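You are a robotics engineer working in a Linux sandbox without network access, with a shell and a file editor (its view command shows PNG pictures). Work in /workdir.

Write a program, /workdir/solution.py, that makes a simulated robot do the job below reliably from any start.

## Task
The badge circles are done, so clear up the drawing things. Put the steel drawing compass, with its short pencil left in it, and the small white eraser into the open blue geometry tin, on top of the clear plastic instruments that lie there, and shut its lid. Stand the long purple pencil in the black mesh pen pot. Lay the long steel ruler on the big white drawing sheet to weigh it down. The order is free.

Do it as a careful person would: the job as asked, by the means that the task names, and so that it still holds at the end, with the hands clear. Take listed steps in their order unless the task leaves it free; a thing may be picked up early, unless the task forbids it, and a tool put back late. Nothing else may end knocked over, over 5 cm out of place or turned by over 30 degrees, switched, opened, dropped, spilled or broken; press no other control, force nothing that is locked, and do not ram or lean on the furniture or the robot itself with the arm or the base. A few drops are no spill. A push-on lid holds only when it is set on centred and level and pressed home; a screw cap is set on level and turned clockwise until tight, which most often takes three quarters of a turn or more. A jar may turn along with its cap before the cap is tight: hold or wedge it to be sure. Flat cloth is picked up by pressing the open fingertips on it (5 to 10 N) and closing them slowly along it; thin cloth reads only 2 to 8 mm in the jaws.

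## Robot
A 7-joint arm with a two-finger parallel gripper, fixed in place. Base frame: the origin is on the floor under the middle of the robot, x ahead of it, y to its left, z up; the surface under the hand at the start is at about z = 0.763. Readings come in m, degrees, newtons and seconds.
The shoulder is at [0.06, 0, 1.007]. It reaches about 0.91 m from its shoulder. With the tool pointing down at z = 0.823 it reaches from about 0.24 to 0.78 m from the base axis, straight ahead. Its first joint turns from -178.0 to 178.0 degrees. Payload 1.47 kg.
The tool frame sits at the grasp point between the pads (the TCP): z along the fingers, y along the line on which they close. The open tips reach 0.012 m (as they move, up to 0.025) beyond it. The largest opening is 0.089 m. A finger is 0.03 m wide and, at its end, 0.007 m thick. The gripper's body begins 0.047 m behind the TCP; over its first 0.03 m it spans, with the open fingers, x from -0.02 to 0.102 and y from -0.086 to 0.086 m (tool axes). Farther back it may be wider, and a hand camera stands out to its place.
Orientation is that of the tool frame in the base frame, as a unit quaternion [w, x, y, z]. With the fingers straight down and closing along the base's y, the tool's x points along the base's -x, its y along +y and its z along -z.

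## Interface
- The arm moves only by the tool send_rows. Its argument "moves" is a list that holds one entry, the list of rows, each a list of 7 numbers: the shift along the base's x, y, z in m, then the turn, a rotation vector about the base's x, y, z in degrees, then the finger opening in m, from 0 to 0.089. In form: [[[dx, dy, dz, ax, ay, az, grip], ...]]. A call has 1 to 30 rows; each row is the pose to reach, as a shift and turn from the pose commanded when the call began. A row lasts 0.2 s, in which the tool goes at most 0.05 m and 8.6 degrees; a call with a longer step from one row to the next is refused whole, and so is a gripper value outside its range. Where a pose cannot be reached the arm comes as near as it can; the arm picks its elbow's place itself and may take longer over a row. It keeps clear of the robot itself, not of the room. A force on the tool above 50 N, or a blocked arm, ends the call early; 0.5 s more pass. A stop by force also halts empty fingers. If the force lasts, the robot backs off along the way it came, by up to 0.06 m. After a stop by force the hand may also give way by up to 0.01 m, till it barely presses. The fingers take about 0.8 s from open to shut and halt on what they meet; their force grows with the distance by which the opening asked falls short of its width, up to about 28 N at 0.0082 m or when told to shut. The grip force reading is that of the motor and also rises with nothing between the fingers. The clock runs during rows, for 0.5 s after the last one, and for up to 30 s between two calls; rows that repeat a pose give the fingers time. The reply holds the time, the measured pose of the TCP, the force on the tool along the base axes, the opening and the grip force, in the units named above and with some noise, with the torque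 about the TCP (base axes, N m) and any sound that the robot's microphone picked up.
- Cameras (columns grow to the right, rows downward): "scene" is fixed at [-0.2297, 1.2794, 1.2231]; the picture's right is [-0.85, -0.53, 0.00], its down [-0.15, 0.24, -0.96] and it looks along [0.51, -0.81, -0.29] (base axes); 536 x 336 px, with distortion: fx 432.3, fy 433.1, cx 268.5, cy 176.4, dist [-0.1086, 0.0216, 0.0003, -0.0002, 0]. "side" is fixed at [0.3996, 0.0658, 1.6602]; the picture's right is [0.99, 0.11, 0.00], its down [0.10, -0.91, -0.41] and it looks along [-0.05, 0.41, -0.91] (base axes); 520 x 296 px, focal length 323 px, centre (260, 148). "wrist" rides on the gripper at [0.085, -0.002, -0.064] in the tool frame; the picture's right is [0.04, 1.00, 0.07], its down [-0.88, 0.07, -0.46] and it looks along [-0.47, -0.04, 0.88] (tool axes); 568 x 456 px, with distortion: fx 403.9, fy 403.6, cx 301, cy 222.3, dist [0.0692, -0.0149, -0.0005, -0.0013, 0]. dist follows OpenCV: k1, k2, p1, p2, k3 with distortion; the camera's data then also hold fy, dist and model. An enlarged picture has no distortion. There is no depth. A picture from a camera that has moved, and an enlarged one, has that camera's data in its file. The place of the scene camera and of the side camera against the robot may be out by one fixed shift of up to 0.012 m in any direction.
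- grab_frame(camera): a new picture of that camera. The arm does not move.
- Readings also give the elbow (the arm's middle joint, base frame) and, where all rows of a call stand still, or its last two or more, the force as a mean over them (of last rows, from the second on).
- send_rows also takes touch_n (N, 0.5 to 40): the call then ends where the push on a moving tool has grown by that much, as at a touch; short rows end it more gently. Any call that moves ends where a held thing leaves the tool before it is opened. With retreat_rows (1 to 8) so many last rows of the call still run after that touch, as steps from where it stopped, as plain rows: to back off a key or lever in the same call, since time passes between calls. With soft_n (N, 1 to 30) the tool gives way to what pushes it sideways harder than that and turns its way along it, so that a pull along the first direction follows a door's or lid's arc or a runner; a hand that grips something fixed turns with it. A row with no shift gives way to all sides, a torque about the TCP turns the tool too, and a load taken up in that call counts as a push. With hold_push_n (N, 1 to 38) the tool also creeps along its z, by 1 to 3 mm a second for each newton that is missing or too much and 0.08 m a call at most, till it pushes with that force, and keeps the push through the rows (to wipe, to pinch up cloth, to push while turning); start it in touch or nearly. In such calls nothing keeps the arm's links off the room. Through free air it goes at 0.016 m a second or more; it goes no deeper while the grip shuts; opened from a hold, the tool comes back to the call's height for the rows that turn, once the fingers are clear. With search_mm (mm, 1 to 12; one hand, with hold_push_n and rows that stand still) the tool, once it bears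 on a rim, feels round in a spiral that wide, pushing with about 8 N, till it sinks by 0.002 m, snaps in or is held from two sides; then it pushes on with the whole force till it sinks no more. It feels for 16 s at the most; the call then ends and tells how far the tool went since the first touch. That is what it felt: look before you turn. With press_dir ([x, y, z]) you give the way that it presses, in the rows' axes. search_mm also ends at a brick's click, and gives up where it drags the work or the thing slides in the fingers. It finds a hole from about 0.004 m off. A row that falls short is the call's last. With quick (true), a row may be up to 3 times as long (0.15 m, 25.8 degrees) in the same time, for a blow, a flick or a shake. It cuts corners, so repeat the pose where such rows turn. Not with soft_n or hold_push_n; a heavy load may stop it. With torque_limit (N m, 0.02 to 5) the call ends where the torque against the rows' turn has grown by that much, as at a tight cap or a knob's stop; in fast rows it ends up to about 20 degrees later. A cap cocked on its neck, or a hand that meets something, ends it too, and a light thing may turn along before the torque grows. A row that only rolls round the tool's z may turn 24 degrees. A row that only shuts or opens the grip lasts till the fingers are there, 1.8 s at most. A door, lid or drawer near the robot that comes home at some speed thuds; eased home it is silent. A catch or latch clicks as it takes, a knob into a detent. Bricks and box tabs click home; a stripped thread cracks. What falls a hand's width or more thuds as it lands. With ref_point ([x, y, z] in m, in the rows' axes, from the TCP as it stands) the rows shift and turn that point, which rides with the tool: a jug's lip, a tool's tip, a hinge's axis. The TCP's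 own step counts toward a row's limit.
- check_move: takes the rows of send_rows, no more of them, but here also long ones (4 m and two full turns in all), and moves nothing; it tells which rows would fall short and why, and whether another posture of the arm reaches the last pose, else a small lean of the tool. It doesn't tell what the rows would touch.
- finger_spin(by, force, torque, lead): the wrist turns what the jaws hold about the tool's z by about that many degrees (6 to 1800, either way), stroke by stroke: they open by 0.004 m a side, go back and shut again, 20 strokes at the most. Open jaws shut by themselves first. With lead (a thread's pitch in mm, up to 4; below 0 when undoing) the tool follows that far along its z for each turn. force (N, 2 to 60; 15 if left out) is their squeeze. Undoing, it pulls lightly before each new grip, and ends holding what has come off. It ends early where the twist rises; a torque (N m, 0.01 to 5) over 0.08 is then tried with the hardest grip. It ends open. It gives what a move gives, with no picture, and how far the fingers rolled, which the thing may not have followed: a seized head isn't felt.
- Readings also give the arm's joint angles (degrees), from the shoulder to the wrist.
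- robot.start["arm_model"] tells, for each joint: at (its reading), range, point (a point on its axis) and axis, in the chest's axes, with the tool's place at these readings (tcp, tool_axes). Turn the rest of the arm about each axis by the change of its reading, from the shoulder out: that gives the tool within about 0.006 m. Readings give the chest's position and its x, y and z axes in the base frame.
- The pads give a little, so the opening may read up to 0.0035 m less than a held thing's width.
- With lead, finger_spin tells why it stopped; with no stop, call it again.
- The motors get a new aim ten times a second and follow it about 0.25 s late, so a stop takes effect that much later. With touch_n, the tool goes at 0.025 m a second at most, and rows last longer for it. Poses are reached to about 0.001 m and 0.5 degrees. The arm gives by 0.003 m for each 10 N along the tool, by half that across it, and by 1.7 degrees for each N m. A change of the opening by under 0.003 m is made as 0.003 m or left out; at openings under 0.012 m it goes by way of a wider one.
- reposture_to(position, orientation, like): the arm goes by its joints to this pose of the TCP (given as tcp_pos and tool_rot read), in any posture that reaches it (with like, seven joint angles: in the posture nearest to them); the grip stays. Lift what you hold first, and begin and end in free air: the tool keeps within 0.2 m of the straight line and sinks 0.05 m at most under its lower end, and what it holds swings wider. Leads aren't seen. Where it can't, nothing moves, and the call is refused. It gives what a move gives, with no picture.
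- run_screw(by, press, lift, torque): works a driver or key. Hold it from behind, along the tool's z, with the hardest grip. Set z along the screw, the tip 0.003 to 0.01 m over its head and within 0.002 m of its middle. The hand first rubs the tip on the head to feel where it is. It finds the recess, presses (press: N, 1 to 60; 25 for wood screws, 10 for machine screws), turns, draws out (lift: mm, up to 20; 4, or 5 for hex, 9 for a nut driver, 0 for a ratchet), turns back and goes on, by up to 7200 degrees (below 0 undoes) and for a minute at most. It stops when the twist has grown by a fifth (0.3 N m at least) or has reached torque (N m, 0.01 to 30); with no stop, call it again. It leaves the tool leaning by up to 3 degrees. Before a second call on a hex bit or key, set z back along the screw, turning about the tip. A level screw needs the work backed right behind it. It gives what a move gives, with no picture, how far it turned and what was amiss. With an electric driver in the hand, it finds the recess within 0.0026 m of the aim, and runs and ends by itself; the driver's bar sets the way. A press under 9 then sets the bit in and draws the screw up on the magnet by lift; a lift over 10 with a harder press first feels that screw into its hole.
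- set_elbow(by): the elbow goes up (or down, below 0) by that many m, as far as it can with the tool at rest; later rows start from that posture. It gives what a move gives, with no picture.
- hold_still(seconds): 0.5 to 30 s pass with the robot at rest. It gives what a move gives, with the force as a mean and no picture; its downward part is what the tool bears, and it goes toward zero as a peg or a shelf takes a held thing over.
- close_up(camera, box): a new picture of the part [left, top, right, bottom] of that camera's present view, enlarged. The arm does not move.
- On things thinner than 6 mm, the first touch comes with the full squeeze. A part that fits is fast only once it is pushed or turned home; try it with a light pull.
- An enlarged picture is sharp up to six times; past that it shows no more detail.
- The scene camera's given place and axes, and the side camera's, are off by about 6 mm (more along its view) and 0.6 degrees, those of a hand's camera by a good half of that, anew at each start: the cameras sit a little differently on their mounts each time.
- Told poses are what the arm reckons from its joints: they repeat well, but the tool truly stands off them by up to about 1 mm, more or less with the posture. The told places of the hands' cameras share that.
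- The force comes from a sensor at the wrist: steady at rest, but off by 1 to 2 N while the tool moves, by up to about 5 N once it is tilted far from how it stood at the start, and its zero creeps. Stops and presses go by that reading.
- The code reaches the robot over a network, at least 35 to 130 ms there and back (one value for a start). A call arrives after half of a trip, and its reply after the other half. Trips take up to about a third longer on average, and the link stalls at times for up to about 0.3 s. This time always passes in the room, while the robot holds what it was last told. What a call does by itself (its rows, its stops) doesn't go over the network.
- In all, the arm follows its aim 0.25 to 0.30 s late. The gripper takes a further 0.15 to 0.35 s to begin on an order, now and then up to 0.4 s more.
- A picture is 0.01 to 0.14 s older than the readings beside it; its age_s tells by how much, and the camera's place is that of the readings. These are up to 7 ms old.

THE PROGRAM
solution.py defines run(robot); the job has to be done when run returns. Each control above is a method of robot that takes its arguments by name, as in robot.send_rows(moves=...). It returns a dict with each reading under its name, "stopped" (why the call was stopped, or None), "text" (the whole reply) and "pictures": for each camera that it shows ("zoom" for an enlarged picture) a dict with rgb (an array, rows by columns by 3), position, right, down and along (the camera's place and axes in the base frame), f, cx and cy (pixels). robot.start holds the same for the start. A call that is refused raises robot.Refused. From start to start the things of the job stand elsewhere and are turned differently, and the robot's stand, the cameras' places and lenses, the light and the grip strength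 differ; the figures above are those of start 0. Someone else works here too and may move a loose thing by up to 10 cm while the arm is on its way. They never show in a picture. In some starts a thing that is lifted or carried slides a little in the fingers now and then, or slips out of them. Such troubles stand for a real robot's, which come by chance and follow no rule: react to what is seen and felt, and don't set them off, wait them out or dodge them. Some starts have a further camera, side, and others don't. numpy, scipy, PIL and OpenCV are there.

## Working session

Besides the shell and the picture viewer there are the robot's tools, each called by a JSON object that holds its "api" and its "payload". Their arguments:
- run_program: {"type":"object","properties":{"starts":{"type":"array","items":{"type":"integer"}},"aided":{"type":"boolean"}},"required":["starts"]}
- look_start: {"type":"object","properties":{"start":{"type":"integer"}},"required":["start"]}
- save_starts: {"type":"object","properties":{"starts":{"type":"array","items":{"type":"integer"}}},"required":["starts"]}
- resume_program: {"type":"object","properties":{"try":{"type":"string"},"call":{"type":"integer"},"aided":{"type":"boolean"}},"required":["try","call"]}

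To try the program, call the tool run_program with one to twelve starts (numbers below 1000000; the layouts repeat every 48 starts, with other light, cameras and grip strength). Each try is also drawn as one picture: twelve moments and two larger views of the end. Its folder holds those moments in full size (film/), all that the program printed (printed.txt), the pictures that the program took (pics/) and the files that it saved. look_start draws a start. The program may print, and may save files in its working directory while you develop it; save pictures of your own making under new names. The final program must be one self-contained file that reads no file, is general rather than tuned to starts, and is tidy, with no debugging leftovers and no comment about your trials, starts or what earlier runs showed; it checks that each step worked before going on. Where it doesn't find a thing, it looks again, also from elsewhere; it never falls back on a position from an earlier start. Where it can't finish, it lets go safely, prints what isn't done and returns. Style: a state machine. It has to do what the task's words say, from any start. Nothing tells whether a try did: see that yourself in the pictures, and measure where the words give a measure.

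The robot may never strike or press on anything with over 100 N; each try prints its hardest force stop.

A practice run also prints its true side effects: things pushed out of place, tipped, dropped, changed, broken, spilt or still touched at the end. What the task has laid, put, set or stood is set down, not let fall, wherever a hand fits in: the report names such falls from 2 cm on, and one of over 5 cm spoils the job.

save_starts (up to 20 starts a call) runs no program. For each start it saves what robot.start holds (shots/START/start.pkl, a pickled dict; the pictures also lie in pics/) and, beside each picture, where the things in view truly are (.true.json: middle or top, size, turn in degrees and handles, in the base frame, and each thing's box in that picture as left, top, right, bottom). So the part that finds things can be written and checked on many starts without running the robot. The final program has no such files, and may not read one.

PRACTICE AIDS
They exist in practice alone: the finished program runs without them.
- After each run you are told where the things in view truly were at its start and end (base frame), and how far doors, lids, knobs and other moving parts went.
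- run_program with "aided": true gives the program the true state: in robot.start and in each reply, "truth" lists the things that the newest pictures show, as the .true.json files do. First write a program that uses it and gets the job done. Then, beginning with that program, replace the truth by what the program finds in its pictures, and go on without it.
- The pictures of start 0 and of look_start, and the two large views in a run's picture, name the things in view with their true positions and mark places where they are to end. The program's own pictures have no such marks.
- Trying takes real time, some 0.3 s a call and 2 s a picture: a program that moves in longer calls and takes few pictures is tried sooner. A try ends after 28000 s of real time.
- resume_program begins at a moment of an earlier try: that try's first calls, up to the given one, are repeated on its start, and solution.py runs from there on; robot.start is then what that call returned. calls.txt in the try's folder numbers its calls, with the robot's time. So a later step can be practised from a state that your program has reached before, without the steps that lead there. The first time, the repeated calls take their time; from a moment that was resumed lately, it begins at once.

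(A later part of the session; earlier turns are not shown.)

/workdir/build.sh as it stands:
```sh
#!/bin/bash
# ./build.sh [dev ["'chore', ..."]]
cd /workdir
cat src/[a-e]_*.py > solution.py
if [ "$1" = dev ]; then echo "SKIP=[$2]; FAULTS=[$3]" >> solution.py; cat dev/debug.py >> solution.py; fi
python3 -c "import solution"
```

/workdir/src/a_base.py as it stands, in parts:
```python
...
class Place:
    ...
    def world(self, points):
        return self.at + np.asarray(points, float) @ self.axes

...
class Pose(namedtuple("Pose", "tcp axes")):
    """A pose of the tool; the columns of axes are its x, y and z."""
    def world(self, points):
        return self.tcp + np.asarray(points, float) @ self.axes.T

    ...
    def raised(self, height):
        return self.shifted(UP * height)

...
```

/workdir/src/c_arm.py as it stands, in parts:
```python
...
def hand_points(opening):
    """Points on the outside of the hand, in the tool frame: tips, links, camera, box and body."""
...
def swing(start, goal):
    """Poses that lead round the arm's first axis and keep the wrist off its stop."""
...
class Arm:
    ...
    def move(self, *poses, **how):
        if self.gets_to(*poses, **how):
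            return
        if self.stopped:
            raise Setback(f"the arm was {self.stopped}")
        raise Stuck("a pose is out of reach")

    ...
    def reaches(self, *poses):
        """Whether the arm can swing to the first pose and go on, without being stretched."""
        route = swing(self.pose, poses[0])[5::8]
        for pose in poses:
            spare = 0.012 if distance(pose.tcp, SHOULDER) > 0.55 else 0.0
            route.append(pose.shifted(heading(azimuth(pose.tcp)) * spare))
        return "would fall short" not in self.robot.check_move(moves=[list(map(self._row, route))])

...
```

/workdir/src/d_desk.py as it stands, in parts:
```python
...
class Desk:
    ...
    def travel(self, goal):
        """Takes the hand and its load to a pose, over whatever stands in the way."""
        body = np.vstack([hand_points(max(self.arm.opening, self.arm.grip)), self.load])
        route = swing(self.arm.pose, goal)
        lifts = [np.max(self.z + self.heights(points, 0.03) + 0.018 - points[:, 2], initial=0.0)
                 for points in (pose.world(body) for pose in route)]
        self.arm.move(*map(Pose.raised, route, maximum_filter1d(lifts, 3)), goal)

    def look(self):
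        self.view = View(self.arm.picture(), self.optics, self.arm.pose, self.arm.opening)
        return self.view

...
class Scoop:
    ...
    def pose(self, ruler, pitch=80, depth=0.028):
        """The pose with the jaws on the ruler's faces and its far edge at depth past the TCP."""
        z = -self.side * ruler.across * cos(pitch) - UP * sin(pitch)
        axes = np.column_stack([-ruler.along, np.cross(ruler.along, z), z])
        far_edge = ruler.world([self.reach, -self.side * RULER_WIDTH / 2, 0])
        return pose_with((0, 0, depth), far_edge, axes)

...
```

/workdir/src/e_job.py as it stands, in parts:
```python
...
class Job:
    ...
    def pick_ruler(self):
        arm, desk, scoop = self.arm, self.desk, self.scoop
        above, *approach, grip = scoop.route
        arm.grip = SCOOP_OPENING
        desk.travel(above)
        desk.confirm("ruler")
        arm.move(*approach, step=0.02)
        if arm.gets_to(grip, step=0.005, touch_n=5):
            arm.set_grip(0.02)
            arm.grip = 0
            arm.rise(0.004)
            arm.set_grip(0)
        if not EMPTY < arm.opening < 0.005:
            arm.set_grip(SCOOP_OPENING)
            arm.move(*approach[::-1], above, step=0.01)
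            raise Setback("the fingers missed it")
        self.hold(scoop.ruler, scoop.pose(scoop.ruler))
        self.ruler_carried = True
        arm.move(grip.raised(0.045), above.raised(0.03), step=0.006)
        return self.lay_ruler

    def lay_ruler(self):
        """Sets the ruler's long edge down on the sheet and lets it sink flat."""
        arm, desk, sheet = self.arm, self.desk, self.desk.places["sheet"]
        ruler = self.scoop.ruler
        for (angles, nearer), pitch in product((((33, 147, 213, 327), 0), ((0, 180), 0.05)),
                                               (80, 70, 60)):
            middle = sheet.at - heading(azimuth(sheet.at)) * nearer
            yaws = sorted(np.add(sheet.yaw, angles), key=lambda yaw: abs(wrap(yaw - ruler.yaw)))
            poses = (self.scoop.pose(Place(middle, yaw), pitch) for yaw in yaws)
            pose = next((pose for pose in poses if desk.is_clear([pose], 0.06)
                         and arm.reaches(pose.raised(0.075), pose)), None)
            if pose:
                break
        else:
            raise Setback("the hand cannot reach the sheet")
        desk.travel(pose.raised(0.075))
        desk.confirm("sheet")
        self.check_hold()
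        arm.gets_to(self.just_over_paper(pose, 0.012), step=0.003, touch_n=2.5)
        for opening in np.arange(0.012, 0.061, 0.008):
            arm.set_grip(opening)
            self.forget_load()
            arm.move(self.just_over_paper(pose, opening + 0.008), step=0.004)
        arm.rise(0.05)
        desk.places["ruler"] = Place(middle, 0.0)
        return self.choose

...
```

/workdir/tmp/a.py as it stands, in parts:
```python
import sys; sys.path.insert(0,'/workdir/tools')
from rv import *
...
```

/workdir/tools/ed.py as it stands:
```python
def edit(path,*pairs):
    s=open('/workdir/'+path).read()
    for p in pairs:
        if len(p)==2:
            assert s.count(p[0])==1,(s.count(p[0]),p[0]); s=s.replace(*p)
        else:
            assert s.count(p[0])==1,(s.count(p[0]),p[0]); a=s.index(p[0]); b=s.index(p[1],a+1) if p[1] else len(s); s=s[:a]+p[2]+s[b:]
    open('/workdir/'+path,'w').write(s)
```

```bash
cd /workdir && awk '/FAULT drop ruler/{f=1} f' runs/022_start49/log.txt | grep -v '   \. \|STATE\|unreach\|look_at_sheet' | cut -c1-140 | head -24; echo; awk '/FAULT aside/{n++} n>=2' runs/022_start50/log.txt | grep 'ruler' | grep -v '   \. \|STATE\|unreach\|look_at_sheet' | cut -c1-140 | head -12; echo; awk '/STATE shut_lid/{f=1} f' runs/022_start52/log.txt | grep -v '   \. \|STATE\|unreach' | cut -c1-140 | head -11
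```

```text
[238 418s] PRINT FAULT drop ruler
[238 425s] PRINT ruler: the arm was stopped: the held thing left the tool
[253 444s]  seek size_up_ruler ruler at [0.3812 0.3762] yaw 18 err 0.3mm 0d score 0.69 seen 1.00
[276 475s]  confirm ruler at [0.3817 0.3754] yaw 17 err 1.0mm -1d score 0.30 seen 0.39 known off 0
[302 550s]  seek size_up_ruler ruler at [0.5114 0.0937] yaw 116 err 322.1mm -86d score 0.10 seen 0.94
[307 555s]  seek size_up_ruler ruler at [0.5754 0.0923] yaw 150 err 353.6mm -52d score 0.11 seen 0.95
[312 560s]  seek size_up_ruler ruler at [0.5355 0.1022] yaw 130 err 324.8mm -72d score 0.11 seen 0.91
[326 578s]  overview ruler at [0.3826 0.3892] yaw 22 err 0.5mm -0d score 0.73 seen 1.00
[330 586s]  seek size_up_ruler ruler at [0.3828 0.3888] yaw 22 err 0.3mm -0d score 0.83 seen 1.00
[354 617s]  confirm ruler at [0.3834 0.3896] yaw 21 err 0.7mm -1d score 0.35 seen 0.38 known off 0
[358 623s] MOVED pen pot [-0.003  0.008  0.   ] now [0.245, 0.429, 0.807] tcp [0.4389, 0.4445, 0.7834] last seen at call 357
[380 698s]  seek size_up_ruler ruler at [ 0.5547 -0.0242] yaw 92 err 1.1mm 0d score 0.70 seen 1.00
[384 706s]  confirm ruler at [ 0.5544 -0.0241] yaw 92 err 1.0mm 0d score 0.32 seen 0.40 known off 1
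[388 712s] MOVED steel ruler [0.002 0.    0.007] now [0.556, -0.025, 0.766] tcp [0.5527, -0.1165, 0.7696] last seen at call 387
[394 726s]  confirm sheet at [0.3716 0.6515] yaw 134 err 1.5mm -1d score 0.36 seen 0.37 known off 1
[417 759s]  seek look_in_pot pot at [0.2452 0.4294] yaw 3 err 0.5mm 0d score 0.76 seen 1.00
[417 759s]  overview pencil at [0.3925 0.3628] yaw 26 err 7.3mm -1d score 0.78 seen 1.00
[420 763s]  seek pick_pencil pencil at [0.3924 0.3628] yaw 27 err 7.3mm -0d score 0.91 seen 1.00
[424 767s]  confirm pencil at [0.3897 0.3616] yaw 27 err 10.3mm -0d score 0.81 seen 0.85 known off 7
[427 773s] PRINT FAULT move pot [0.0406 0.0141 0.    ]
[434 793s] PRINT pencil: the pot is no longer where it was
[440 804s]  seek aim_anew pot at [0.2416 0.4279] yaw 0 err 1.1mm 0d score 0.55 seen 0.93
[443 807s]  seek aim_anew pot at [0.2413 0.4274] yaw 1 err 0.5mm 0d score 0.55 seen 1.00
[459 839s]  seek look_in_pot pot at [0.2416 0.4275] yaw 5 err 0.8mm 0d score 0.70 seen 1.00

[230 386s] PRINT ruler: FAULT aside
[251 426s]  seek size_up_ruler ruler at [0.5867 0.1786] yaw 174 err 1.4mm -0d score 0.85 seen 1.00
[275 456s]  confirm ruler at [0.5867 0.1782] yaw 173 err 1.3mm -1d score 0.33 seen 0.41 known off 1
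[295 498s]  seek size_up_ruler ruler at [0.4704 0.0592] yaw 7 err 1.6mm -0d score 0.66 seen 1.00
[299 504s]  confirm ruler at [0.4697 0.0592] yaw 9 err 2.3mm 2d score 0.11 seen 0.41 known off 2
[299 504s] PRINT ruler: the ruler is no longer where it was
[314 530s]  seek size_up_ruler ruler at [0.4707 0.059 ] yaw 7 err 1.3mm -0d score 0.67 seen 1.00
[318 535s]  confirm ruler at [0.4762 0.0578] yaw 3 err 4.3mm -4d score 0.17 seen 0.46 known off 1
[322 542s] MOVED steel ruler [0.    0.001 0.008] now [0.472, 0.06, 0.761] tcp [0.3814, 0.0421, 0.7637] last seen at call 321
[399 663s] END {'eraser', 'survey', 'lid', 'pencil', 'ruler', 'compass'} {'survey': 1, 'compass': 3, 'eraser': 3, 'lid': 1, 'ruler': 6, 'pen

[142 253s]  seek shut_lid tin at [0.4826 0.2324] yaw 148 err 1.5mm -1d score 0.91 seen 1.00
[142 253s]  lid 110 110.7
[142 253s] PRINT FAULT move tin [-0.022   0.0573  0.    ]
[145 260s]  confirm tin at [0.4653 0.2888] yaw 139 err 58.8mm -10d score -0.01 seen 0.52 known off 61
[145 260s] PRINT lid: the tin is no longer where it was
[150 266s]  seek shut_lid tin at [0.4826 0.2324] yaw 149 err 1.5mm -0d score 0.89 seen 0.99
[155 271s]  seek shut_lid tin at [0.4827 0.2325] yaw 148 err 1.4mm -1d score 0.91 seen 1.00
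[155 271s]  lid 110 110.7
[158 277s]  confirm tin at [0.4797 0.2272] yaw 146 err 7.2mm -3d score 0.71 seen 0.78 known off 1
[158 277s] PRINT lid: the tin is no longer where it was
[163 284s]  seek shut_lid tin at [0.4828 0.2323] yaw 148 err 1.4mm -1d score 0.91 seen 1.00
```

```bash
cd /workdir && cat > tmp/e.py <<'E'
import sys; sys.path.insert(0,'/workdir/tools')
from ed import edit
edit('src/d_desk.py',
('''        body = np.vstack([hand_points(max(''','''    def look(self)''','''        def lift(pose):
            points = pose.world(body)
            heights = self.heights(points, 0.03)
            floor = self.z + heights + np.where(heights > 0, 0.033, 0.018)
            return np.max(floor - points[:, 2], initial=0.0)

        body = np.vstack([hand_points(max(self.arm.opening, self.arm.grip)), self.load])
        route = swing(self.arm.pose, goal)
        self.arm.move(*map(Pose.raised, route, maximum_filter1d(list(map(lift, route)), 3)), goal)

'''))
edit('src/e_job.py',
('arm.move(grip.raised(0.045), above.raised(0.03), step=0.006)','arm.move(grip.raised(0.035), above.raised(-0.01), step=0.006)'),
('arm.reaches(pose.raised(0.075), pose)','arm.reaches(pose.raised(0.06), pose)'),
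('desk.travel(pose.raised(0.075))','desk.travel(pose.raised(0.028))'))
E
python3 tmp/e.py; ./build.sh dev
```

```text
(no output)
```

{"api": "run_program", "payload": {"starts": [31,53,54,55,56,57,58,59,60,61,62,63], "aided": true}}

```text
start 31: the program ran to its end; ended at 387 s after 227 calls; force stops 0; side effects: none; picture: runs/023_start31/film.png
truly, at the start (base frame, m): drawing compass middle [0.524, 0.53, 0.76], turned -37.0 degrees; geometry tin inside top [0.483, 0.206, 0.757], turned 107.0 degrees; eraser middle [0.693, 0.386, 0.761], turned -94.0 degrees; geometry tin lid middle [0.438, 0.192, 0.825], turned to 91.3 degrees (shut 0.0, open 115.0); long pencil middle [0.386, 0.459, 0.759], turned 105.0 degrees; pen pot top [0.082, 0.52, 0.759], turned 127.0 degrees; steel ruler middle [0.26, 0.343, 0.755], turned -45.0 degrees; drawing sheet middle [0.353, 0.715, 0.755], its own corners [[0.173, 0.74, 0.755], [0.39, 0.537, 0.755], [0.533, 0.691, 0.755], [0.316, 0.893, 0.755]], 100% lying open; protractor middle [0.495, 0.169, 0.758], turned 109.0 degrees; geometry tin middle [0.483, 0.206, 0.766], turned 107.0 degrees; set square middle [0.468, 0.257, 0.758], turned 107.0 degrees
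truly, at the end (base frame, m): drawing compass middle [0.496, 0.194, 0.764], turned 35.0 degrees; geometry tin inside top [0.484, 0.206, 0.757], turned 107.0 degrees; eraser middle [0.465, 0.267, 0.764], turned -162.0 degrees; geometry tin lid middle [0.487, 0.207, 0.778], turned to -0.0 degrees (shut 0.0, open 115.0); long pencil middle [0.071, 0.525, 0.826], turned -23.0 degrees; pen pot top [0.082, 0.52, 0.759], turned 127.0 degrees; steel ruler middle [0.364, 0.716, 0.756], turned -70.0 degrees; drawing sheet middle [0.352, 0.715, 0.755], its own corners [[0.172, 0.74, 0.755], [0.388, 0.537, 0.755], [0.532, 0.689, 0.755], [0.316, 0.893, 0.755]], 100% lying open; pen pot middle [0.082, 0.52, 0.804], turned 127.0 degrees; left table drawer middle [0.239, 0.574, 0.66], slid to 0.0 (shut 0.0, open 0.3)
truly, parts that move: geometry tin lid turns from 0 (shut) to 115 (open) degrees: 91.3 at the start, -0 to 110.2 on the way, -0 at the end; right table drawer slides from 0 (shut) to 300 (open) mm: 0 at the start, 0 to 0 on the way, 0 at the end; compass head turns from 0 (shut) to 48 (open) degrees: 11.8 at the start, 11.8 to 11.8 on the way, 11.8 at the end; compass needle leg turns from 6 (shut) to 90 (open) degrees: 23.6 at the start, 23.6 to 23.6 on the way, 23.6 at the end; compass clamp nut turns from 0 (shut) to 180 (open) degrees: 0 at the start, 0 to 0 on the way, 0 at the end; glue stick knob turns from 0 (shut) to 180 (open) degrees: -0 at the start, -0 to -0 on the way, -0 at the end; left table drawer slides from 0 (shut) to 300 (open) mm: 0 at the start, 0 to 0 on the way, 0 at the end

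start 53: the program ran to its end; ended at 1419 s after 950 calls; force stops 0; side effects: none; picture: runs/023_start53/film.png
truly, at the start (base frame, m): drawing compass middle [0.627, 0.431, 0.767], turned -68.0 degrees; geometry tin inside top [0.594, 0.186, 0.763], turned 107.0 degrees; eraser middle [0.722, 0.226, 0.767], turned 102.0 degrees; geometry tin lid middle [0.547, 0.172, 0.831], turned to 93.4 degrees (shut 0.0, open 115.0); long pencil middle [0.361, 0.387, 0.765], turned 107.0 degrees; pen pot top [0.283, 0.528, 0.765], turned -92.0 degrees; steel ruler middle [0.31, 0.285, 0.762], turned -48.0 degrees; drawing sheet middle [0.477, 0.627, 0.761], its own corners [[0.303, 0.678, 0.761], [0.488, 0.446, 0.761], [0.652, 0.576, 0.761], [0.467, 0.809, 0.761]], 100% lying open; pen pot middle [0.283, 0.528, 0.81], turned -92.0 degrees; compass head middle [0.588, 0.44, 0.767], turned to 11.8 degrees (shut 0.0, open 48.0); compass needle leg middle [0.626, 0.452, 0.765], turned to 23.6 degrees (shut 6.0, open 90.0); set square middle [0.579, 0.237, 0.764], turned 107.0 degrees; short pencil middle [0.643, 0.423, 0.767], turned 7.0 degrees; geometry tin middle [0.594, 0.186, 0.772], turned 107.0 degrees; compass clamp nut middle [0.661, 0.417, 0.767], turned to 0.0 degrees (shut 0.0, open 180.0)
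truly, at the end (base frame, m): drawing compass middle [0.609, 0.173, 0.77], turned 35.0 degrees; geometry tin inside top [0.594, 0.186, 0.763], turned 107.0 degrees; eraser middle [0.578, 0.248, 0.77], turned 17.0 degrees; geometry tin lid middle [0.597, 0.187, 0.784], turned to -0.0 degrees (shut 0.0, open 115.0); long pencil middle [0.361, 0.393, 0.765], turned 108.0 degrees; pen pot top [0.283, 0.528, 0.765], turned -92.0 degrees; steel ruler middle [0.484, 0.642, 0.762], turned -25.0 degrees; drawing sheet middle [0.478, 0.628, 0.761], its own corners [[0.303, 0.68, 0.761], [0.487, 0.446, 0.761], [0.652, 0.576, 0.761], [0.468, 0.81, 0.761]], 100% lying open; glue cap middle [0.84, 0.395, 0.839], turned -88.0 degrees; glue stick middle [0.84, 0.395, 0.804], turned -88.0 degrees; sketch pen middle [0.782, 0.496, 0.766], turned 42.0 degrees; pen cap middle [0.821, 0.454, 0.766], turned 42.0 degrees; set square middle [0.579, 0.237, 0.764], turned 107.0 degrees; sketch pen middle [0.807, 0.512, 0.766], turned 37.0 degrees; glue stick knob middle [0.84, 0.395, 0.766], turned to -0.0 degrees (shut 0.0, open 180.0); pen cap middle [0.842, 0.467, 0.766], turned 37.0 degrees
truly, parts that move: geometry tin lid turns from 0 (shut) to 115 (open) degrees: 93.4 at the start, -0 to 109.6 on the way, -0 at the end; compass head turns from 0 (shut) to 48 (open) degrees: 11.8 at the start, 11.8 to 11.8 on the way, 11.8 at the end; compass needle leg turns from 6 (shut) to 90 (open) degrees: 23.6 at the start, 23.6 to 23.6 on the way, 23.6 at the end; compass clamp nut turns from 0 (shut) to 180 (open) degrees: 0 at the start, 0 to 0 on the way, 0 at the end; glue stick knob turns from 0 (shut) to 180 (open) degrees: -0 at the start, -0 to -0 on the way, -0 at the end; left table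 drawer slides from 0 (shut) to 300 (open) mm: 0 at the start, 0 to 0 on the way, 0 at the end
[261 pick_pencil] pencil: the pencil is not to be seen
[338 pick_pencil] pencil: the pencil is not to be seen
[414 pick_pencil] pencil: the pencil is not to be seen
[490 pick_pencil] pencil: the pencil is not to be seen
[567 pick_pencil] pencil: the pencil is not to be seen
[643 pick_pencil] pencil: the pencil is not to be seen
[719 pick_pencil] pencil: the pencil is not to be seen
[795 pick_pencil] pencil: the pencil is not to be seen
[872 pick_pencil] pencil: the pencil is not to be seen
[948 pick_pencil] pencil: the pencil is not to be seen
[950 withdraw] Not done: the long pencil is not in the pen pot.

start 54: the program ran to its end; ended at 395 s after 231 calls; force stops 0; side effects: none; picture: runs/023_start54/film.png
truly, at the start (base frame, m): drawing compass middle [0.492, 0.483, 0.769], turned -25.0 degrees; geometry tin inside top [0.457, 0.272, 0.766], turned 144.0 degrees; eraser middle [0.588, 0.393, 0.77], turned -117.0 degrees; geometry tin lid middle [0.423, 0.225, 0.832], turned to 104.2 degrees (shut 0.0, open 115.0); long pencil middle [0.25, 0.395, 0.768], turned 120.0 degrees; pen pot top [0.06, 0.511, 0.768], turned -38.0 degrees; steel ruler middle [0.203, 0.346, 0.764], turned -42.0 degrees; drawing sheet middle [0.332, 0.667, 0.764], its own corners [[0.151, 0.689, 0.764], [0.371, 0.49, 0.764], [0.512, 0.645, 0.764], [0.293, 0.845, 0.764]], 100% lying open; pen pot middle [0.06, 0.511, 0.813], turned -38.0 degrees; left table drawer middle [0.219, 0.524, 0.669], slid to 0.0 (shut 0.0, open 0.3); paper offcut middle [0.087, 0.815, 0.764], its own corners [[0.048, 0.814, 0.764], [0.12, 0.793, 0.764], [0.126, 0.816, 0.764], [0.054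, 0.837, 0.764]], 100% lying open
truly, at the end (base frame, m): drawing compass middle [0.443, 0.281, 0.773], turned -108.0 degrees; geometry tin inside top [0.458, 0.273, 0.766], turned 144.0 degrees; eraser middle [0.511, 0.238, 0.773], turned -126.0 degrees; geometry tin lid middle [0.46, 0.275, 0.787], turned to -0.0 degrees (shut 0.0, open 115.0); long pencil middle [0.048, 0.513, 0.835], turned -17.0 degrees; pen pot top [0.06, 0.511, 0.768], turned -38.0 degrees; steel ruler middle [0.347, 0.672, 0.765], turned -69.0 degrees; drawing sheet middle [0.328, 0.666, 0.764], its own corners [[0.147, 0.682, 0.764], [0.374, 0.49, 0.77], [0.51, 0.649, 0.764], [0.283, 0.842, 0.764]], 100% lying open; pen pot middle [0.06, 0.511, 0.813], turned -38.0 degrees; left table drawer middle [0.219, 0.524, 0.669], slid to 0.0 (shut 0.0, open 0.3)
truly, parts that move: geometry tin lid turns from 0 (shut) to 115 (open) degrees: 104.2 at the start, -0 to 109.8 on the way, -0 at the end; left table drawer slides from 0 (shut) to 300 (open) mm: 0 at the start, 0 to 0 on the way, 0 at the end; compass head turns from 0 (shut) to 48 (open) degrees: 11.8 at the start, 11.8 to 11.8 on the way, 11.8 at the end; compass needle leg turns from 6 (shut) to 90 (open) degrees: 23.6 at the start, 23.6 to 23.6 on the way, 23.6 at the end; compass clamp nut turns from 0 (shut) to 180 (open) degrees: 0 at the start, 0 to 0 on the way, 0 at the end
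[160 pick_ruler] ruler: the ruler is no longer where it was

start 55: the program ran to its end; ended at 385 s after 217 calls; force stops 0; side effects: none; picture: runs/023_start55/film.png
truly, at the start (base frame, m): drawing compass middle [0.497, 0.505, 0.763], turned -39.0 degrees; geometry tin inside top [0.43, 0.297, 0.76], turned -172.0 degrees; eraser middle [0.642, 0.352, 0.764], turned 90.0 degrees; geometry tin lid middle [0.439, 0.239, 0.826], turned to 104.3 degrees (shut 0.0, open 115.0); long pencil middle [0.287, 0.434, 0.761], turned 94.0 degrees; pen pot top [0.012, 0.611, 0.762], turned -69.0 degrees; steel ruler middle [0.33, 0.196, 0.758], turned 139.0 degrees; drawing sheet middle [0.32, 0.665, 0.758], its own corners [[0.139, 0.681, 0.758], [0.365, 0.489, 0.758], [0.501, 0.649, 0.758], [0.274, 0.841, 0.758]], 100% lying open; geometry tin middle [0.43, 0.297, 0.769], turned -172.0 degrees; protractor middle [0.469, 0.303, 0.76], turned -170.0 degrees; set square middle [0.378, 0.289, 0.76], turned -172.0 degrees; compass head middle [0.458, 0.494, 0.763], turned to 11.8 degrees (shut 0.0, open 48.0); short pencil middle [0.515, 0.506, 0.763], turned 36.0 degrees; compass clamp nut middle [0.533, 0.509, 0.764], turned to 0.0 degrees (shut 0.0, open 180.0); compass needle leg middle [0.486, 0.523, 0.761], turned to 23.6 degrees (shut 6.0, open 90.0)
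truly, at the end (base frame, m): drawing compass middle [0.415, 0.293, 0.766], turned -64.0 degrees; geometry tin inside top [0.431, 0.297, 0.76], turned -172.0 degrees; eraser middle [0.493, 0.307, 0.767], turned 98.0 degrees; geometry tin lid middle [0.43, 0.3, 0.78], turned to -0.0 degrees (shut 0.0, open 115.0); long pencil middle [0.0, 0.613, 0.829], turned -11.0 degrees; pen pot top [0.012, 0.611, 0.762], turned -69.0 degrees; steel ruler middle [0.321, 0.673, 0.759], turned 166.0 degrees; drawing sheet middle [0.32, 0.666, 0.758], its own corners [[0.139, 0.681, 0.758], [0.367, 0.49, 0.758], [0.501, 0.651, 0.758], [0.273, 0.842, 0.758]], 100% lying open; pen pot middle [0.012, 0.611, 0.807], turned -69.0 degrees; paper offcut middle [0.07, 0.804, 0.758], its own corners [[0.03, 0.801, 0.758], [0.103, 0.784, 0.758], [0.109, 0.807, 0.758], [0.036, 0.825, 0.758]], 100% lying open; left table drawer middle [0.212, 0.518, 0.663], slid to 0.0 (shut 0.0, open 0.3)
truly, parts that move: geometry tin lid turns from 0 (shut) to 115 (open) degrees: 104.3 at the start, -0 to 110.6 on the way, -0 at the end; compass head turns from 0 (shut) to 48 (open) degrees: 11.8 at the start, 11.8 to 11.8 on the way, 11.8 at the end; compass clamp nut turns from 0 (shut) to 180 (open) degrees: 0 at the start, 0 to 0 on the way, 0 at the end; compass needle leg turns from 6 (shut) to 90 (open) degrees: 23.6 at the start, 23.6 to 23.6 on the way, 23.6 at the end; right table drawer slides from 0 (shut) to 300 (open) mm: 0 at the start, 0 to 0 on the way, 0 at the end; left table drawer slides from 0 (shut) to 300 (open) mm: 0 at the start, 0 to 0 on the way, 0 at the end

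start 56: the program ran to its end; ended at 400 s after 223 calls; force stops 0; side effects: none; picture: runs/023_start56/film.png
truly, at the start (base frame, m): drawing compass middle [0.64, 0.404, 0.762], turned -39.0 degrees; geometry tin inside top [0.571, 0.183, 0.758], turned 139.0 degrees; eraser middle [0.766, 0.24, 0.762], turned 107.0 degrees; geometry tin lid middle [0.537, 0.144, 0.826], turned to 96.6 degrees (shut 0.0, open 115.0); long pencil middle [0.463, 0.319, 0.76], turned -169.0 degrees; pen pot top [0.173, 0.531, 0.76], turned -127.0 degrees; steel ruler middle [0.407, 0.175, 0.757], turned -54.0 degrees; drawing sheet middle [0.503, 0.598, 0.756], its own corners [[0.329, 0.649, 0.756], [0.512, 0.416, 0.756], [0.677, 0.546, 0.756], [0.494, 0.779, 0.756]], 100% lying open; geometry tin middle [0.571, 0.183, 0.767], turned 139.0 degrees; set square middle [0.531, 0.218, 0.759], turned 139.0 degrees; protractor middle [0.6, 0.157, 0.759], turned 141.0 degrees
truly, at the end (base frame, m): geometry tin inside top [0.572, 0.184, 0.758], turned 139.0 degrees; eraser middle [0.621, 0.144, 0.766], turned 49.0 degrees; geometry tin lid middle [0.574, 0.186, 0.779], turned to -0.0 degrees (shut 0.0, open 115.0); long pencil middle [0.162, 0.54, 0.83], turned 148.0 degrees; pen pot top [0.173, 0.53, 0.76], turned -127.0 degrees; steel ruler middle [0.509, 0.607, 0.757], turned -27.0 degrees; drawing sheet middle [0.504, 0.598, 0.757], its own corners [[0.329, 0.649, 0.756], [0.514, 0.416, 0.756], [0.678, 0.547, 0.758], [0.494, 0.779, 0.756]], 100% lying open; pen pot middle [0.173, 0.53, 0.805], turned -127.0 degrees; left table drawer middle [0.368, 0.475, 0.661], slid to 0.0 (shut 0.0, open 0.3); paper offcut middle [0.286, 0.784, 0.756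], its own corners [[0.247, 0.789, 0.756], [0.315, 0.757, 0.756], [0.325, 0.779, 0.756], [0.257, 0.811, 0.756]], 100% lying open
truly, parts that move: geometry tin lid turns from 0 (shut) to 115 (open) degrees: 96.6 at the start, -0 to 110.3 on the way, -0 at the end; left table drawer slides from 0 (shut) to 300 (open) mm: 0 at the start, 0 to 0 on the way, 0 at the end; compass head turns from 0 (shut) to 48 (open) degrees: 11.8 at the start, 11.8 to 11.8 on the way, 11.8 at the end; compass needle leg turns from 6 (shut) to 90 (open) degrees: 23.6 at the start, 23.6 to 23.6 on the way, 23.6 at the end; compass clamp nut turns from 0 (shut) to 180 (open) degrees: 0 at the start, 0 to 0 on the way, 0 at the end; right table drawer slides from 0 (shut) to 300 (open) mm: 0 at the start, 0 to 0 on the way, 0 at the end
[97 shut_lid] lid: the tin is no longer where it was

start 57: the program ran to its end; ended at 376 s after 214 calls; force stops 0; side effects: none; picture: runs/023_start57/film.png
truly, at the start (base frame, m): drawing compass middle [0.57, 0.451, 0.772], turned -37.0 degrees; geometry tin inside top [0.556, 0.174, 0.768], turned 133.0 degrees; eraser middle [0.734, 0.274, 0.772], turned 13.0 degrees; geometry tin lid middle [0.516, 0.136, 0.836], turned to 100.0 degrees (shut 0.0, open 115.0); long pencil middle [0.442, 0.361, 0.77], turned -19.0 degrees; pen pot top [0.191, 0.604, 0.77], turned 81.0 degrees; steel ruler middle [0.178, 0.462, 0.767], turned 123.0 degrees; drawing sheet middle [0.422, 0.637, 0.767], its own corners [[0.245, 0.674, 0.767], [0.446, 0.456, 0.767], [0.6, 0.599, 0.767], [0.399, 0.817, 0.767]], 100% lying open; compass head middle [0.532, 0.44, 0.772], turned to 11.8 degrees (shut 0.0, open 48.0); compass needle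 leg middle [0.558, 0.469, 0.77], turned to 23.6 degrees (shut 6.0, open 90.0); short pencil middle [0.588, 0.453, 0.772], turned 38.0 degrees; set square middle [0.519, 0.213, 0.769], turned 133.0 degrees; compass clamp nut middle [0.606, 0.457, 0.772], turned to 0.0 degrees (shut 0.0, open 180.0); geometry tin middle [0.556, 0.174, 0.777], turned 133.0 degrees; pen pot middle [0.191, 0.604, 0.815], turned 81.0 degrees; protractor middle [0.582, 0.146, 0.769], turned 135.0 degrees
truly, at the end (base frame, m): drawing compass middle [0.544, 0.186, 0.775], turned -119.0 degrees; geometry tin inside top [0.556, 0.174, 0.768], turned 133.0 degrees; eraser middle [0.602, 0.13, 0.776], turned 43.0 degrees; geometry tin lid middle [0.559, 0.176, 0.789], turned to -0.0 degrees (shut 0.0, open 115.0); long pencil middle [0.182, 0.613, 0.837], turned -36.0 degrees; pen pot top [0.191, 0.604, 0.77], turned 81.0 degrees; steel ruler middle [0.434, 0.638, 0.767], turned 105.0 degrees; drawing sheet middle [0.424, 0.636, 0.767], its own corners [[0.246, 0.674, 0.767], [0.448, 0.456, 0.767], [0.602, 0.599, 0.767], [0.4, 0.816, 0.767]], 100% lying open; pen pot middle [0.191, 0.604, 0.815], turned 81.0 degrees; paper offcut middle [0.191, 0.805, 0.767], its own corners [[0.152, 0.807, 0.767], [0.222, 0.781, 0.767], [0.231, 0.803, 0.767], [0.161, 0.83, 0.767]], 100% lying open; paper offcut middle [0.27, 0.861, 0.767], its own corners [[0.257, 0.891, 0.767], [0.252, 0.833, 0.767], [0.282, 0.83, 0.767], [0.288, 0.888, 0.767]], 100% lying open
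truly, parts that move: geometry tin lid turns from 0 (shut) to 115 (open) degrees: 100 at the start, -0 to 109.5 on the way, -0 at the end; compass head turns from 0 (shut) to 48 (open) degrees: 11.8 at the start, 11.8 to 11.8 on the way, 11.8 at the end; compass needle leg turns from 6 (shut) to 90 (open) degrees: 23.6 at the start, 23.6 to 23.6 on the way, 23.6 at the end; compass clamp nut turns from 0 (shut) to 180 (open) degrees: 0 at the start, 0 to 0 on the way, 0 at the end

start 58: the program ran to its end; ended at 400 s after 231 calls; force stops 0; side effects: none; picture: runs/023_start58/film.png
truly, at the start (base frame, m): drawing compass middle [0.566, 0.385, 0.757], turned -30.0 degrees; geometry tin inside top [0.528, 0.143, 0.754], turned 97.0 degrees; eraser middle [0.765, 0.235, 0.758], turned 76.0 degrees; geometry tin lid middle [0.471, 0.136, 0.82], turned to 102.5 degrees (shut 0.0, open 115.0); long pencil middle [0.405, 0.347, 0.755], turned -89.0 degrees; pen pot top [0.198, 0.561, 0.756], turned -48.0 degrees; steel ruler middle [0.283, 0.24, 0.752], turned -54.0 degrees; drawing sheet middle [0.414, 0.595, 0.752], its own corners [[0.238, 0.64, 0.752], [0.431, 0.414, 0.752], [0.59, 0.551, 0.752], [0.397, 0.776, 0.752]], 100% lying open; protractor middle [0.533, 0.105, 0.754], turned 99.0 degrees; geometry tin middle [0.528, 0.143, 0.763], turned 97.0 degrees; set square middle [0.521, 0.196, 0.754], turned 97.0 degrees
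truly, at the end (base frame, m): drawing compass middle [0.539, 0.129, 0.761], turned 26.0 degrees; geometry tin inside top [0.528, 0.144, 0.754], turned 97.0 degrees; eraser middle [0.522, 0.208, 0.761], turned 8.0 degrees; geometry tin lid middle [0.531, 0.144, 0.774], turned to -0.0 degrees (shut 0.0, open 115.0); long pencil middle [0.179, 0.576, 0.833], turned 146.0 degrees; pen pot top [0.198, 0.561, 0.756], turned -48.0 degrees; steel ruler middle [0.419, 0.609, 0.753], turned -24.0 degrees; drawing sheet middle [0.414, 0.596, 0.752], its own corners [[0.237, 0.638, 0.752], [0.433, 0.415, 0.752], [0.591, 0.553, 0.752], [0.396, 0.776, 0.752]], 100% lying open; pen pot middle [0.198, 0.561, 0.801], turned -48.0 degrees; left table drawer middle [0.285, 0.467, 0.657], slid to 0.0 (shut 0.0, open 0.3); paper offcut middle [0.189, 0.772, 0.752], its own corners [[0.15, 0.776, 0.752], [0.219, 0.747, 0.752], [0.228, 0.769, 0.752], [0.159, 0.798, 0.752]], 100% lying open; paper offcut middle [0.27, 0.825, 0.752], its own corners [[0.258, 0.856, 0.752], [0.25, 0.798, 0.752], [0.281, 0.794, 0.752], [0.289, 0.851, 0.752]], 100% lying open
truly, parts that move: geometry tin lid turns from 0 (shut) to 115 (open) degrees: 102.5 at the start, -0 to 110.3 on the way, -0 at the end; right table drawer slides from 0 (shut) to 300 (open) mm: 0 at the start, 0 to 0 on the way, 0 at the end; compass head turns from 0 (shut) to 48 (open) degrees: 11.8 at the start, 11.8 to 11.8 on the way, 11.8 at the end; compass needle leg turns from 6 (shut) to 90 (open) degrees: 23.6 at the start, 23.6 to 23.6 on the way, 23.6 at the end; compass clamp nut turns from 0 (shut) to 180 (open) degrees: 0 at the start, 0 to 0 on the way, 0 at the end; glue stick knob turns from 0 (shut) to 180 (open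) degrees: -0 at the start, -0 to -0 on the way, -0 at the end; stapler arm turns from 0 (shut) to 6 (open) degrees: -0 at the start, -0 to -0 on the way, -0 at the end; left table drawer slides from 0 (shut) to 300 (open) mm: 0 at the start, 0 to 0 on the way, 0 at the end

start 59: the program ran to its end; ended at 386 s after 220 calls; force stops 0; side effects: none; picture: runs/023_start59/film.png
truly, at the start (base frame, m): drawing compass middle [0.535, 0.459, 0.77], turned -31.0 degrees; geometry tin inside top [0.557, 0.242, 0.767], turned 140.0 degrees; eraser middle [0.671, 0.282, 0.771], turned -139.0 degrees; geometry tin lid middle [0.522, 0.2, 0.834], turned to 100.0 degrees (shut 0.0, open 115.0); long pencil middle [0.391, 0.348, 0.768], turned -102.0 degrees; pen pot top [0.096, 0.569, 0.769], turned 86.0 degrees; steel ruler middle [0.301, 0.287, 0.765], turned -50.0 degrees; drawing sheet middle [0.383, 0.642, 0.765], its own corners [[0.203, 0.669, 0.765], [0.418, 0.464, 0.765], [0.563, 0.616, 0.765], [0.348, 0.821, 0.765]], 100% lying open; set square middle [0.516, 0.276, 0.767], turned 140.0 degrees; geometry tin middle [0.557, 0.242, 0.776], turned 140.0 degrees; compass head middle [0.498, 0.443, 0.77], turned to 11.8 degrees (shut 0.0, open 48.0); protractor middle [0.587, 0.217, 0.767], turned 142.0 degrees; short pencil middle [0.552, 0.463, 0.77], turned 45.0 degrees; compass needle leg middle [0.521, 0.475, 0.768], turned to 23.6 degrees (shut 6.0, open 90.0); compass clamp nut middle [0.57, 0.468, 0.771], turned to 0.0 degrees (shut 0.0, open 180.0)
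truly, at the end (base frame, m): drawing compass middle [0.544, 0.251, 0.773], turned -112.0 degrees; geometry tin inside top [0.558, 0.242, 0.767], turned 140.0 degrees; eraser middle [0.609, 0.204, 0.774], turned -129.0 degrees; geometry tin lid middle [0.56, 0.245, 0.787], turned to -0.0 degrees (shut 0.0, open 115.0); long pencil middle [0.083, 0.576, 0.838], turned 157.0 degrees; pen pot top [0.096, 0.569, 0.769], turned 86.0 degrees; steel ruler middle [0.396, 0.646, 0.766], turned -70.0 degrees; drawing sheet middle [0.383, 0.643, 0.765], its own corners [[0.203, 0.669, 0.765], [0.418, 0.464, 0.765], [0.563, 0.616, 0.765], [0.348, 0.821, 0.765]], 100% lying open; pen pot middle [0.096, 0.569, 0.814], turned 86.0 degrees; paper offcut middle [0.142, 0.796, 0.765], its own corners [[0.102, 0.795, 0.765], [0.174, 0.773, 0.765], [0.181, 0.796, 0.765], [0.109, 0.818, 0.765]], 100% lying open
truly, parts that move: geometry tin lid turns from 0 (shut) to 115 (open) degrees: 100 at the start, -0 to 109.8 on the way, -0 at the end; compass head turns from 0 (shut) to 48 (open) degrees: 11.8 at the start, 11.8 to 11.8 on the way, 11.8 at the end; compass needle leg turns from 6 (shut) to 90 (open) degrees: 23.6 at the start, 23.6 to 23.6 on the way, 23.6 at the end; compass clamp nut turns from 0 (shut) to 180 (open) degrees: 0 at the start, 0 to 0 on the way, 0 at the end

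start 60: the program ran to its end; ended at 597 s after 250 calls; force stops 0; side effects: none; picture: runs/023_start60/film.png
truly, at the start (base frame, m): drawing compass middle [0.571, 0.381, 0.773], turned -56.0 degrees; geometry tin inside top [0.512, 0.133, 0.769], turned 141.0 degrees; eraser middle [0.694, 0.259, 0.773], turned 177.0 degrees; geometry tin lid middle [0.483, 0.097, 0.838], turned to 89.3 degrees (shut 0.0, open 115.0); long pencil middle [0.346, 0.352, 0.771], turned 46.0 degrees; pen pot top [0.178, 0.385, 0.771], turned -67.0 degrees; steel ruler middle [0.398, 0.088, 0.768], turned -58.0 degrees; drawing sheet middle [0.415, 0.582, 0.768], its own corners [[0.238, 0.622, 0.768], [0.436, 0.401, 0.768], [0.592, 0.541, 0.768], [0.394, 0.762, 0.768]], 100% lying open; pen pot middle [0.178, 0.385, 0.816], turned -67.0 degrees; compass head middle [0.531, 0.383, 0.773], turned to 11.8 degrees (shut 0.0, open 48.0); set square middle [0.471, 0.166, 0.77], turned 141.0 degrees; left table drawer middle [0.288, 0.451, 0.673], slid to 0.0 (shut 0.0, open 0.3); compass needle leg middle [0.565, 0.402, 0.771], turned to 23.6 degrees (shut 6.0, open 90.0)
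truly, at the end (base frame, m): drawing compass middle [0.571, 0.381, 0.773], turned -56.0 degrees; geometry tin inside top [0.512, 0.133, 0.769], turned 141.0 degrees; eraser middle [0.694, 0.259, 0.773], turned 177.0 degrees; geometry tin lid middle [0.483, 0.097, 0.838], turned to 89.3 degrees (shut 0.0, open 115.0); long pencil middle [0.346, 0.352, 0.771], turned 46.0 degrees; pen pot top [0.178, 0.385, 0.771], turned -67.0 degrees; steel ruler middle [0.398, 0.088, 0.768], turned -58.0 degrees; drawing sheet middle [0.415, 0.582, 0.768], its own corners [[0.238, 0.622, 0.768], [0.436, 0.401, 0.768], [0.592, 0.541, 0.768], [0.394, 0.762, 0.768]], 100% lying open; paper offcut middle [0.186, 0.753, 0.768], its own corners [[0.147, 0.756, 0.768], [0.217, 0.728, 0.768], [0.226, 0.751, 0.768], [0.156, 0.778, 0.768]], 100% lying open; pen pot middle [0.178, 0.385, 0.816], turned -67.0 degrees; paper offcut middle [0.266, 0.808, 0.768], its own corners [[0.254, 0.838, 0.768], [0.247, 0.781, 0.768], [0.278, 0.777, 0.768], [0.284, 0.835, 0.768]], 100% lying open
truly, parts that move: geometry tin lid turns from 0 (shut) to 115 (open) degrees: 89.3 at the start, 89.3 to 89.3 on the way, 89.3 at the end; compass head turns from 0 (shut) to 48 (open) degrees: 11.8 at the start, 11.8 to 11.8 on the way, 11.8 at the end; left table drawer slides from 0 (shut) to 300 (open) mm: 0 at the start, 0 to 0 on the way, 0 at the end; compass needle leg turns from 6 (shut) to 90 (open) degrees: 23.6 at the start, 23.6 to 23.6 on the way, 23.6 at the end
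[24 survey] survey: the fingers met something other than the desk
[48 survey] survey: the fingers met something other than the desk
[73 survey] survey: the fingers met something other than the desk
[98 survey] survey: the fingers met something other than the desk
[123 survey] survey: the fingers met something other than the desk
[148 survey] survey: the fingers met something other than the desk
[173 survey] survey: the fingers met something other than the desk
[198 survey] survey: the fingers met something other than the desk
[223 survey] survey: the fingers met something other than the desk
[248 survey] survey: the fingers met something other than the desk
[250 withdraw] Not done: the compass is not in the tin.
[250 withdraw] Not done: the eraser is not in the tin.
[250 withdraw] Not done: the tin's lid is not shut.
[250 withdraw] Not done: the ruler is not on the drawing sheet.
[250 withdraw] Not done: the long pencil is not in the pen pot.

start 61: the program ran to its end; ended at 370 s after 216 calls; force stops 0; side effects: none; picture: runs/023_start61/film.png
truly, at the start (base frame, m): drawing compass middle [0.491, 0.516, 0.761], turned -58.0 degrees; geometry tin inside top [0.471, 0.265, 0.757], turned 138.0 degrees; eraser middle [0.637, 0.3, 0.761], turned 143.0 degrees; geometry tin lid middle [0.428, 0.218, 0.822], turned to 111.5 degrees (shut 0.0, open 115.0); long pencil middle [0.33, 0.381, 0.759], turned -166.0 degrees; pen pot top [0.066, 0.625, 0.759], turned 162.0 degrees; steel ruler middle [0.24, 0.31, 0.756], turned -43.0 degrees; drawing sheet middle [0.324, 0.685, 0.756], its own corners [[0.143, 0.706, 0.756], [0.364, 0.508, 0.756], [0.504, 0.664, 0.756], [0.284, 0.862, 0.756]], 100% lying open; pen pot middle [0.066,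 0.625, 0.804], turned 162.0 degrees; set square middle [0.431, 0.301, 0.758], turned 138.0 degrees
truly, at the end (base frame, m): drawing compass middle [0.458, 0.277, 0.764], turned -114.0 degrees; geometry tin inside top [0.471, 0.266, 0.757], turned 138.0 degrees; eraser middle [0.519, 0.226, 0.765], turned -132.0 degrees; geometry tin lid middle [0.473, 0.268, 0.778], turned to -0.0 degrees (shut 0.0, open 115.0); long pencil middle [0.044, 0.635, 0.836], turned 159.0 degrees; pen pot top [0.066, 0.625, 0.759], turned 162.0 degrees; steel ruler middle [0.338, 0.689, 0.756], turned -70.0 degrees; drawing sheet middle [0.323, 0.685, 0.756], its own corners [[0.142, 0.707, 0.756], [0.362, 0.507, 0.758], [0.503, 0.663, 0.756], [0.283, 0.862, 0.756]], 100% lying open; pen pot middle [0.066, 0.625, 0.804], turned 162.0 degrees; paper offcut middle [0.078, 0.831, 0.756], its own corners [[0.039, 0.83, 0.756], [0.111, 0.81, 0.756], [0.117, 0.833, 0.756], [0.045, 0.853, 0.756]], 100% lying open; left table drawer middle [0.212, 0.541, 0.661], slid to 0.0 (shut 0.0, open 0.3)
truly, parts that move: geometry tin lid turns from 0 (shut) to 115 (open) degrees: 111.5 at the start, -0 to 111.6 on the way, -0 at the end; right table drawer slides from 0 (shut) to 300 (open) mm: 0 at the start, 0 to 0 on the way, 0 at the end; compass head turns from 0 (shut) to 48 (open) degrees: 11.8 at the start, 11.8 to 11.8 on the way, 11.8 at the end; compass needle leg turns from 6 (shut) to 90 (open) degrees: 23.6 at the start, 23.6 to 23.6 on the way, 23.6 at the end; compass clamp nut turns from 0 (shut) to 180 (open) degrees: 0 at the start, 0 to 0 on the way, 0 at the end; left table drawer slides from 0 (shut) to 300 (open) mm: 0 at the start, 0 to 0 on the way, 0 at the end

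start 62: the program ran to its end; ended at 395 s after 232 calls; force stops 0; side effects: none; picture: runs/023_start62/film.png
truly, at the start (base frame, m): drawing compass middle [0.615, 0.406, 0.758], turned -69.0 degrees; geometry tin inside top [0.51, 0.211, 0.755], turned 130.0 degrees; eraser middle [0.747, 0.234, 0.759], turned 129.0 degrees; geometry tin lid middle [0.465, 0.173, 0.821], turned to 104.6 degrees (shut 0.0, open 115.0); long pencil middle [0.395, 0.317, 0.756], turned -122.0 degrees; steel ruler middle [0.319, 0.243, 0.753], turned -51.0 degrees; drawing sheet middle [0.477, 0.594, 0.753], its own corners [[0.302, 0.643, 0.753], [0.489, 0.412, 0.753], [0.652, 0.544, 0.753], [0.466, 0.775, 0.753]], 100% lying open; set square middle [0.477, 0.251, 0.755], turned 130.0 degrees; geometry tin middle [0.51, 0.211, 0.764], turned 130.0 degrees; protractor middle [0.535, 0.181, 0.755], turned 132.0 degrees; compass head middle [0.576, 0.416, 0.758], turned to 11.8 degrees (shut 0.0, open 48.0); short pencil middle [0.631, 0.398, 0.758], turned 6.0 degrees; compass needle leg middle [0.614, 0.427, 0.756], turned to 23.6 degrees (shut 6.0, open 90.0); compass clamp nut middle [0.648, 0.392, 0.759], turned to 0.0 degrees (shut 0.0, open 180.0)
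truly, at the end (base frame, m): drawing compass middle [0.499, 0.224, 0.761], turned -122.0 degrees; geometry tin inside top [0.511, 0.211, 0.755], turned 130.0 degrees; eraser middle [0.555, 0.167, 0.762], turned 41.0 degrees; geometry tin lid middle [0.513, 0.213, 0.775], turned to -0.0 degrees (shut 0.0, open 115.0); long pencil middle [0.196, 0.608, 0.834], turned 147.0 degrees; pen pot top [0.216, 0.594, 0.757], turned 166.0 degrees; steel ruler middle [0.492, 0.595, 0.754], turned -77.0 degrees; drawing sheet middle [0.477, 0.593, 0.753], its own corners [[0.302, 0.643, 0.753], [0.488, 0.412, 0.753], [0.652, 0.544, 0.753], [0.466, 0.775, 0.753]], 100% lying open; pen pot middle [0.216, 0.594, 0.802], turned 166.0 degrees; paper offcut middle [0.258, 0.777, 0.753], its own corners [[0.219, 0.782, 0.753], [0.287, 0.751, 0.753], [0.297, 0.773, 0.753], [0.229, 0.804, 0.753]], 100% lying open; paper offcut middle [0.34, 0.827, 0.753], its own corners [[0.33, 0.859, 0.753], [0.32, 0.802, 0.753], [0.351, 0.796, 0.753], [0.361, 0.853, 0.753]], 100% lying open
truly, parts that move: geometry tin lid turns from 0 (shut) to 115 (open) degrees: 104.6 at the start, -0 to 110.1 on the way, -0 at the end; compass head turns from 0 (shut) to 48 (open) degrees: 11.8 at the start, 11.8 to 11.8 on the way, 11.8 at the end; compass needle leg turns from 6 (shut) to 90 (open) degrees: 23.6 at the start, 23.6 to 23.6 on the way, 23.6 at the end; compass clamp nut turns from 0 (shut) to 180 (open) degrees: 0 at the start, 0 to 0 on the way, 0 at the end; glue stick knob turns from 0 (shut) to 180 (open) degrees: -0 at the start, -0 to -0 on the way, -0 at the end

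start 63: the program ran to its end; ended at 380 s after 216 calls; force stops 0; side effects: none; picture: runs/023_start63/film.png
truly, at the start (base frame, m): drawing compass middle [0.584, 0.468, 0.763], turned -30.0 degrees; geometry tin inside top [0.521, 0.263, 0.759], turned 158.0 degrees; eraser middle [0.758, 0.292, 0.763], turned -82.0 degrees; geometry tin lid middle [0.499, 0.207, 0.825], turned to 106.2 degrees (shut 0.0, open 115.0); long pencil middle [0.343, 0.447, 0.761], turned 68.0 degrees; pen pot top [0.086, 0.549, 0.761], turned -4.0 degrees; steel ruler middle [0.252, 0.348, 0.758], turned -59.0 degrees; drawing sheet middle [0.435, 0.657, 0.757], its own corners [[0.258, 0.698, 0.757], [0.457, 0.477, 0.757], [0.613, 0.617, 0.757], [0.414, 0.838, 0.757]], 100% lying open; pen pot middle [0.086, 0.549, 0.806], turned -4.0 degrees; set square middle [0.472, 0.283, 0.76], turned 158.0 degrees; left table drawer middle [0.309, 0.527, 0.662], slid to 0.0 (shut 0.0, open 0.3); geometry tin middle [0.521, 0.263, 0.768], turned 158.0 degrees; compass head middle [0.548, 0.452, 0.763], turned to 11.8 degrees (shut 0.0, open 48.0); protractor middle [0.558, 0.248, 0.76], turned 160.0 degrees
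truly, at the end (base frame, m): drawing compass middle [0.507, 0.267, 0.766], turned -94.0 degrees; geometry tin inside top [0.522, 0.263, 0.759], turned 158.0 degrees; eraser middle [0.582, 0.242, 0.767], turned -111.0 degrees; geometry tin lid middle [0.524, 0.266, 0.78], turned to -0.0 degrees (shut 0.0, open 115.0); long pencil middle [0.076, 0.556, 0.829], turned -24.0 degrees; pen pot top [0.086, 0.549, 0.761], turned -4.0 degrees; steel ruler middle [0.448, 0.658, 0.758], turned -75.0 degrees; drawing sheet middle [0.436, 0.657, 0.757], its own corners [[0.258, 0.698, 0.757], [0.457, 0.476, 0.757], [0.613, 0.617, 0.757], [0.415, 0.838, 0.757]], 100% lying open; pen pot middle [0.086, 0.549, 0.806], turned -4.0 degrees; left table drawer middle [0.309, 0.527, 0.662], slid to 0.0 (shut 0.0, open 0.3)
truly, parts that move: geometry tin lid turns from 0 (shut) to 115 (open) degrees: 106.2 at the start, -0 to 110.5 on the way, -0 at the end; left table drawer slides from 0 (shut) to 300 (open) mm: 0 at the start, 0 to 0 on the way, 0 at the end; compass head turns from 0 (shut) to 48 (open) degrees: 11.8 at the start, 11.8 to 11.8 on the way, 11.8 at the end; compass needle leg turns from 6 (shut) to 90 (open) degrees: 23.6 at the start, 23.6 to 23.6 on the way, 23.6 at the end; compass clamp nut turns from 0 (shut) to 180 (open) degrees: 0 at the start, 0 to 0 on the way, 0 at the end; glue stick knob turns from 0 (shut) to 180 (open) degrees: -0 at the start, -0 to -0 on the way, -0 at the end
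```

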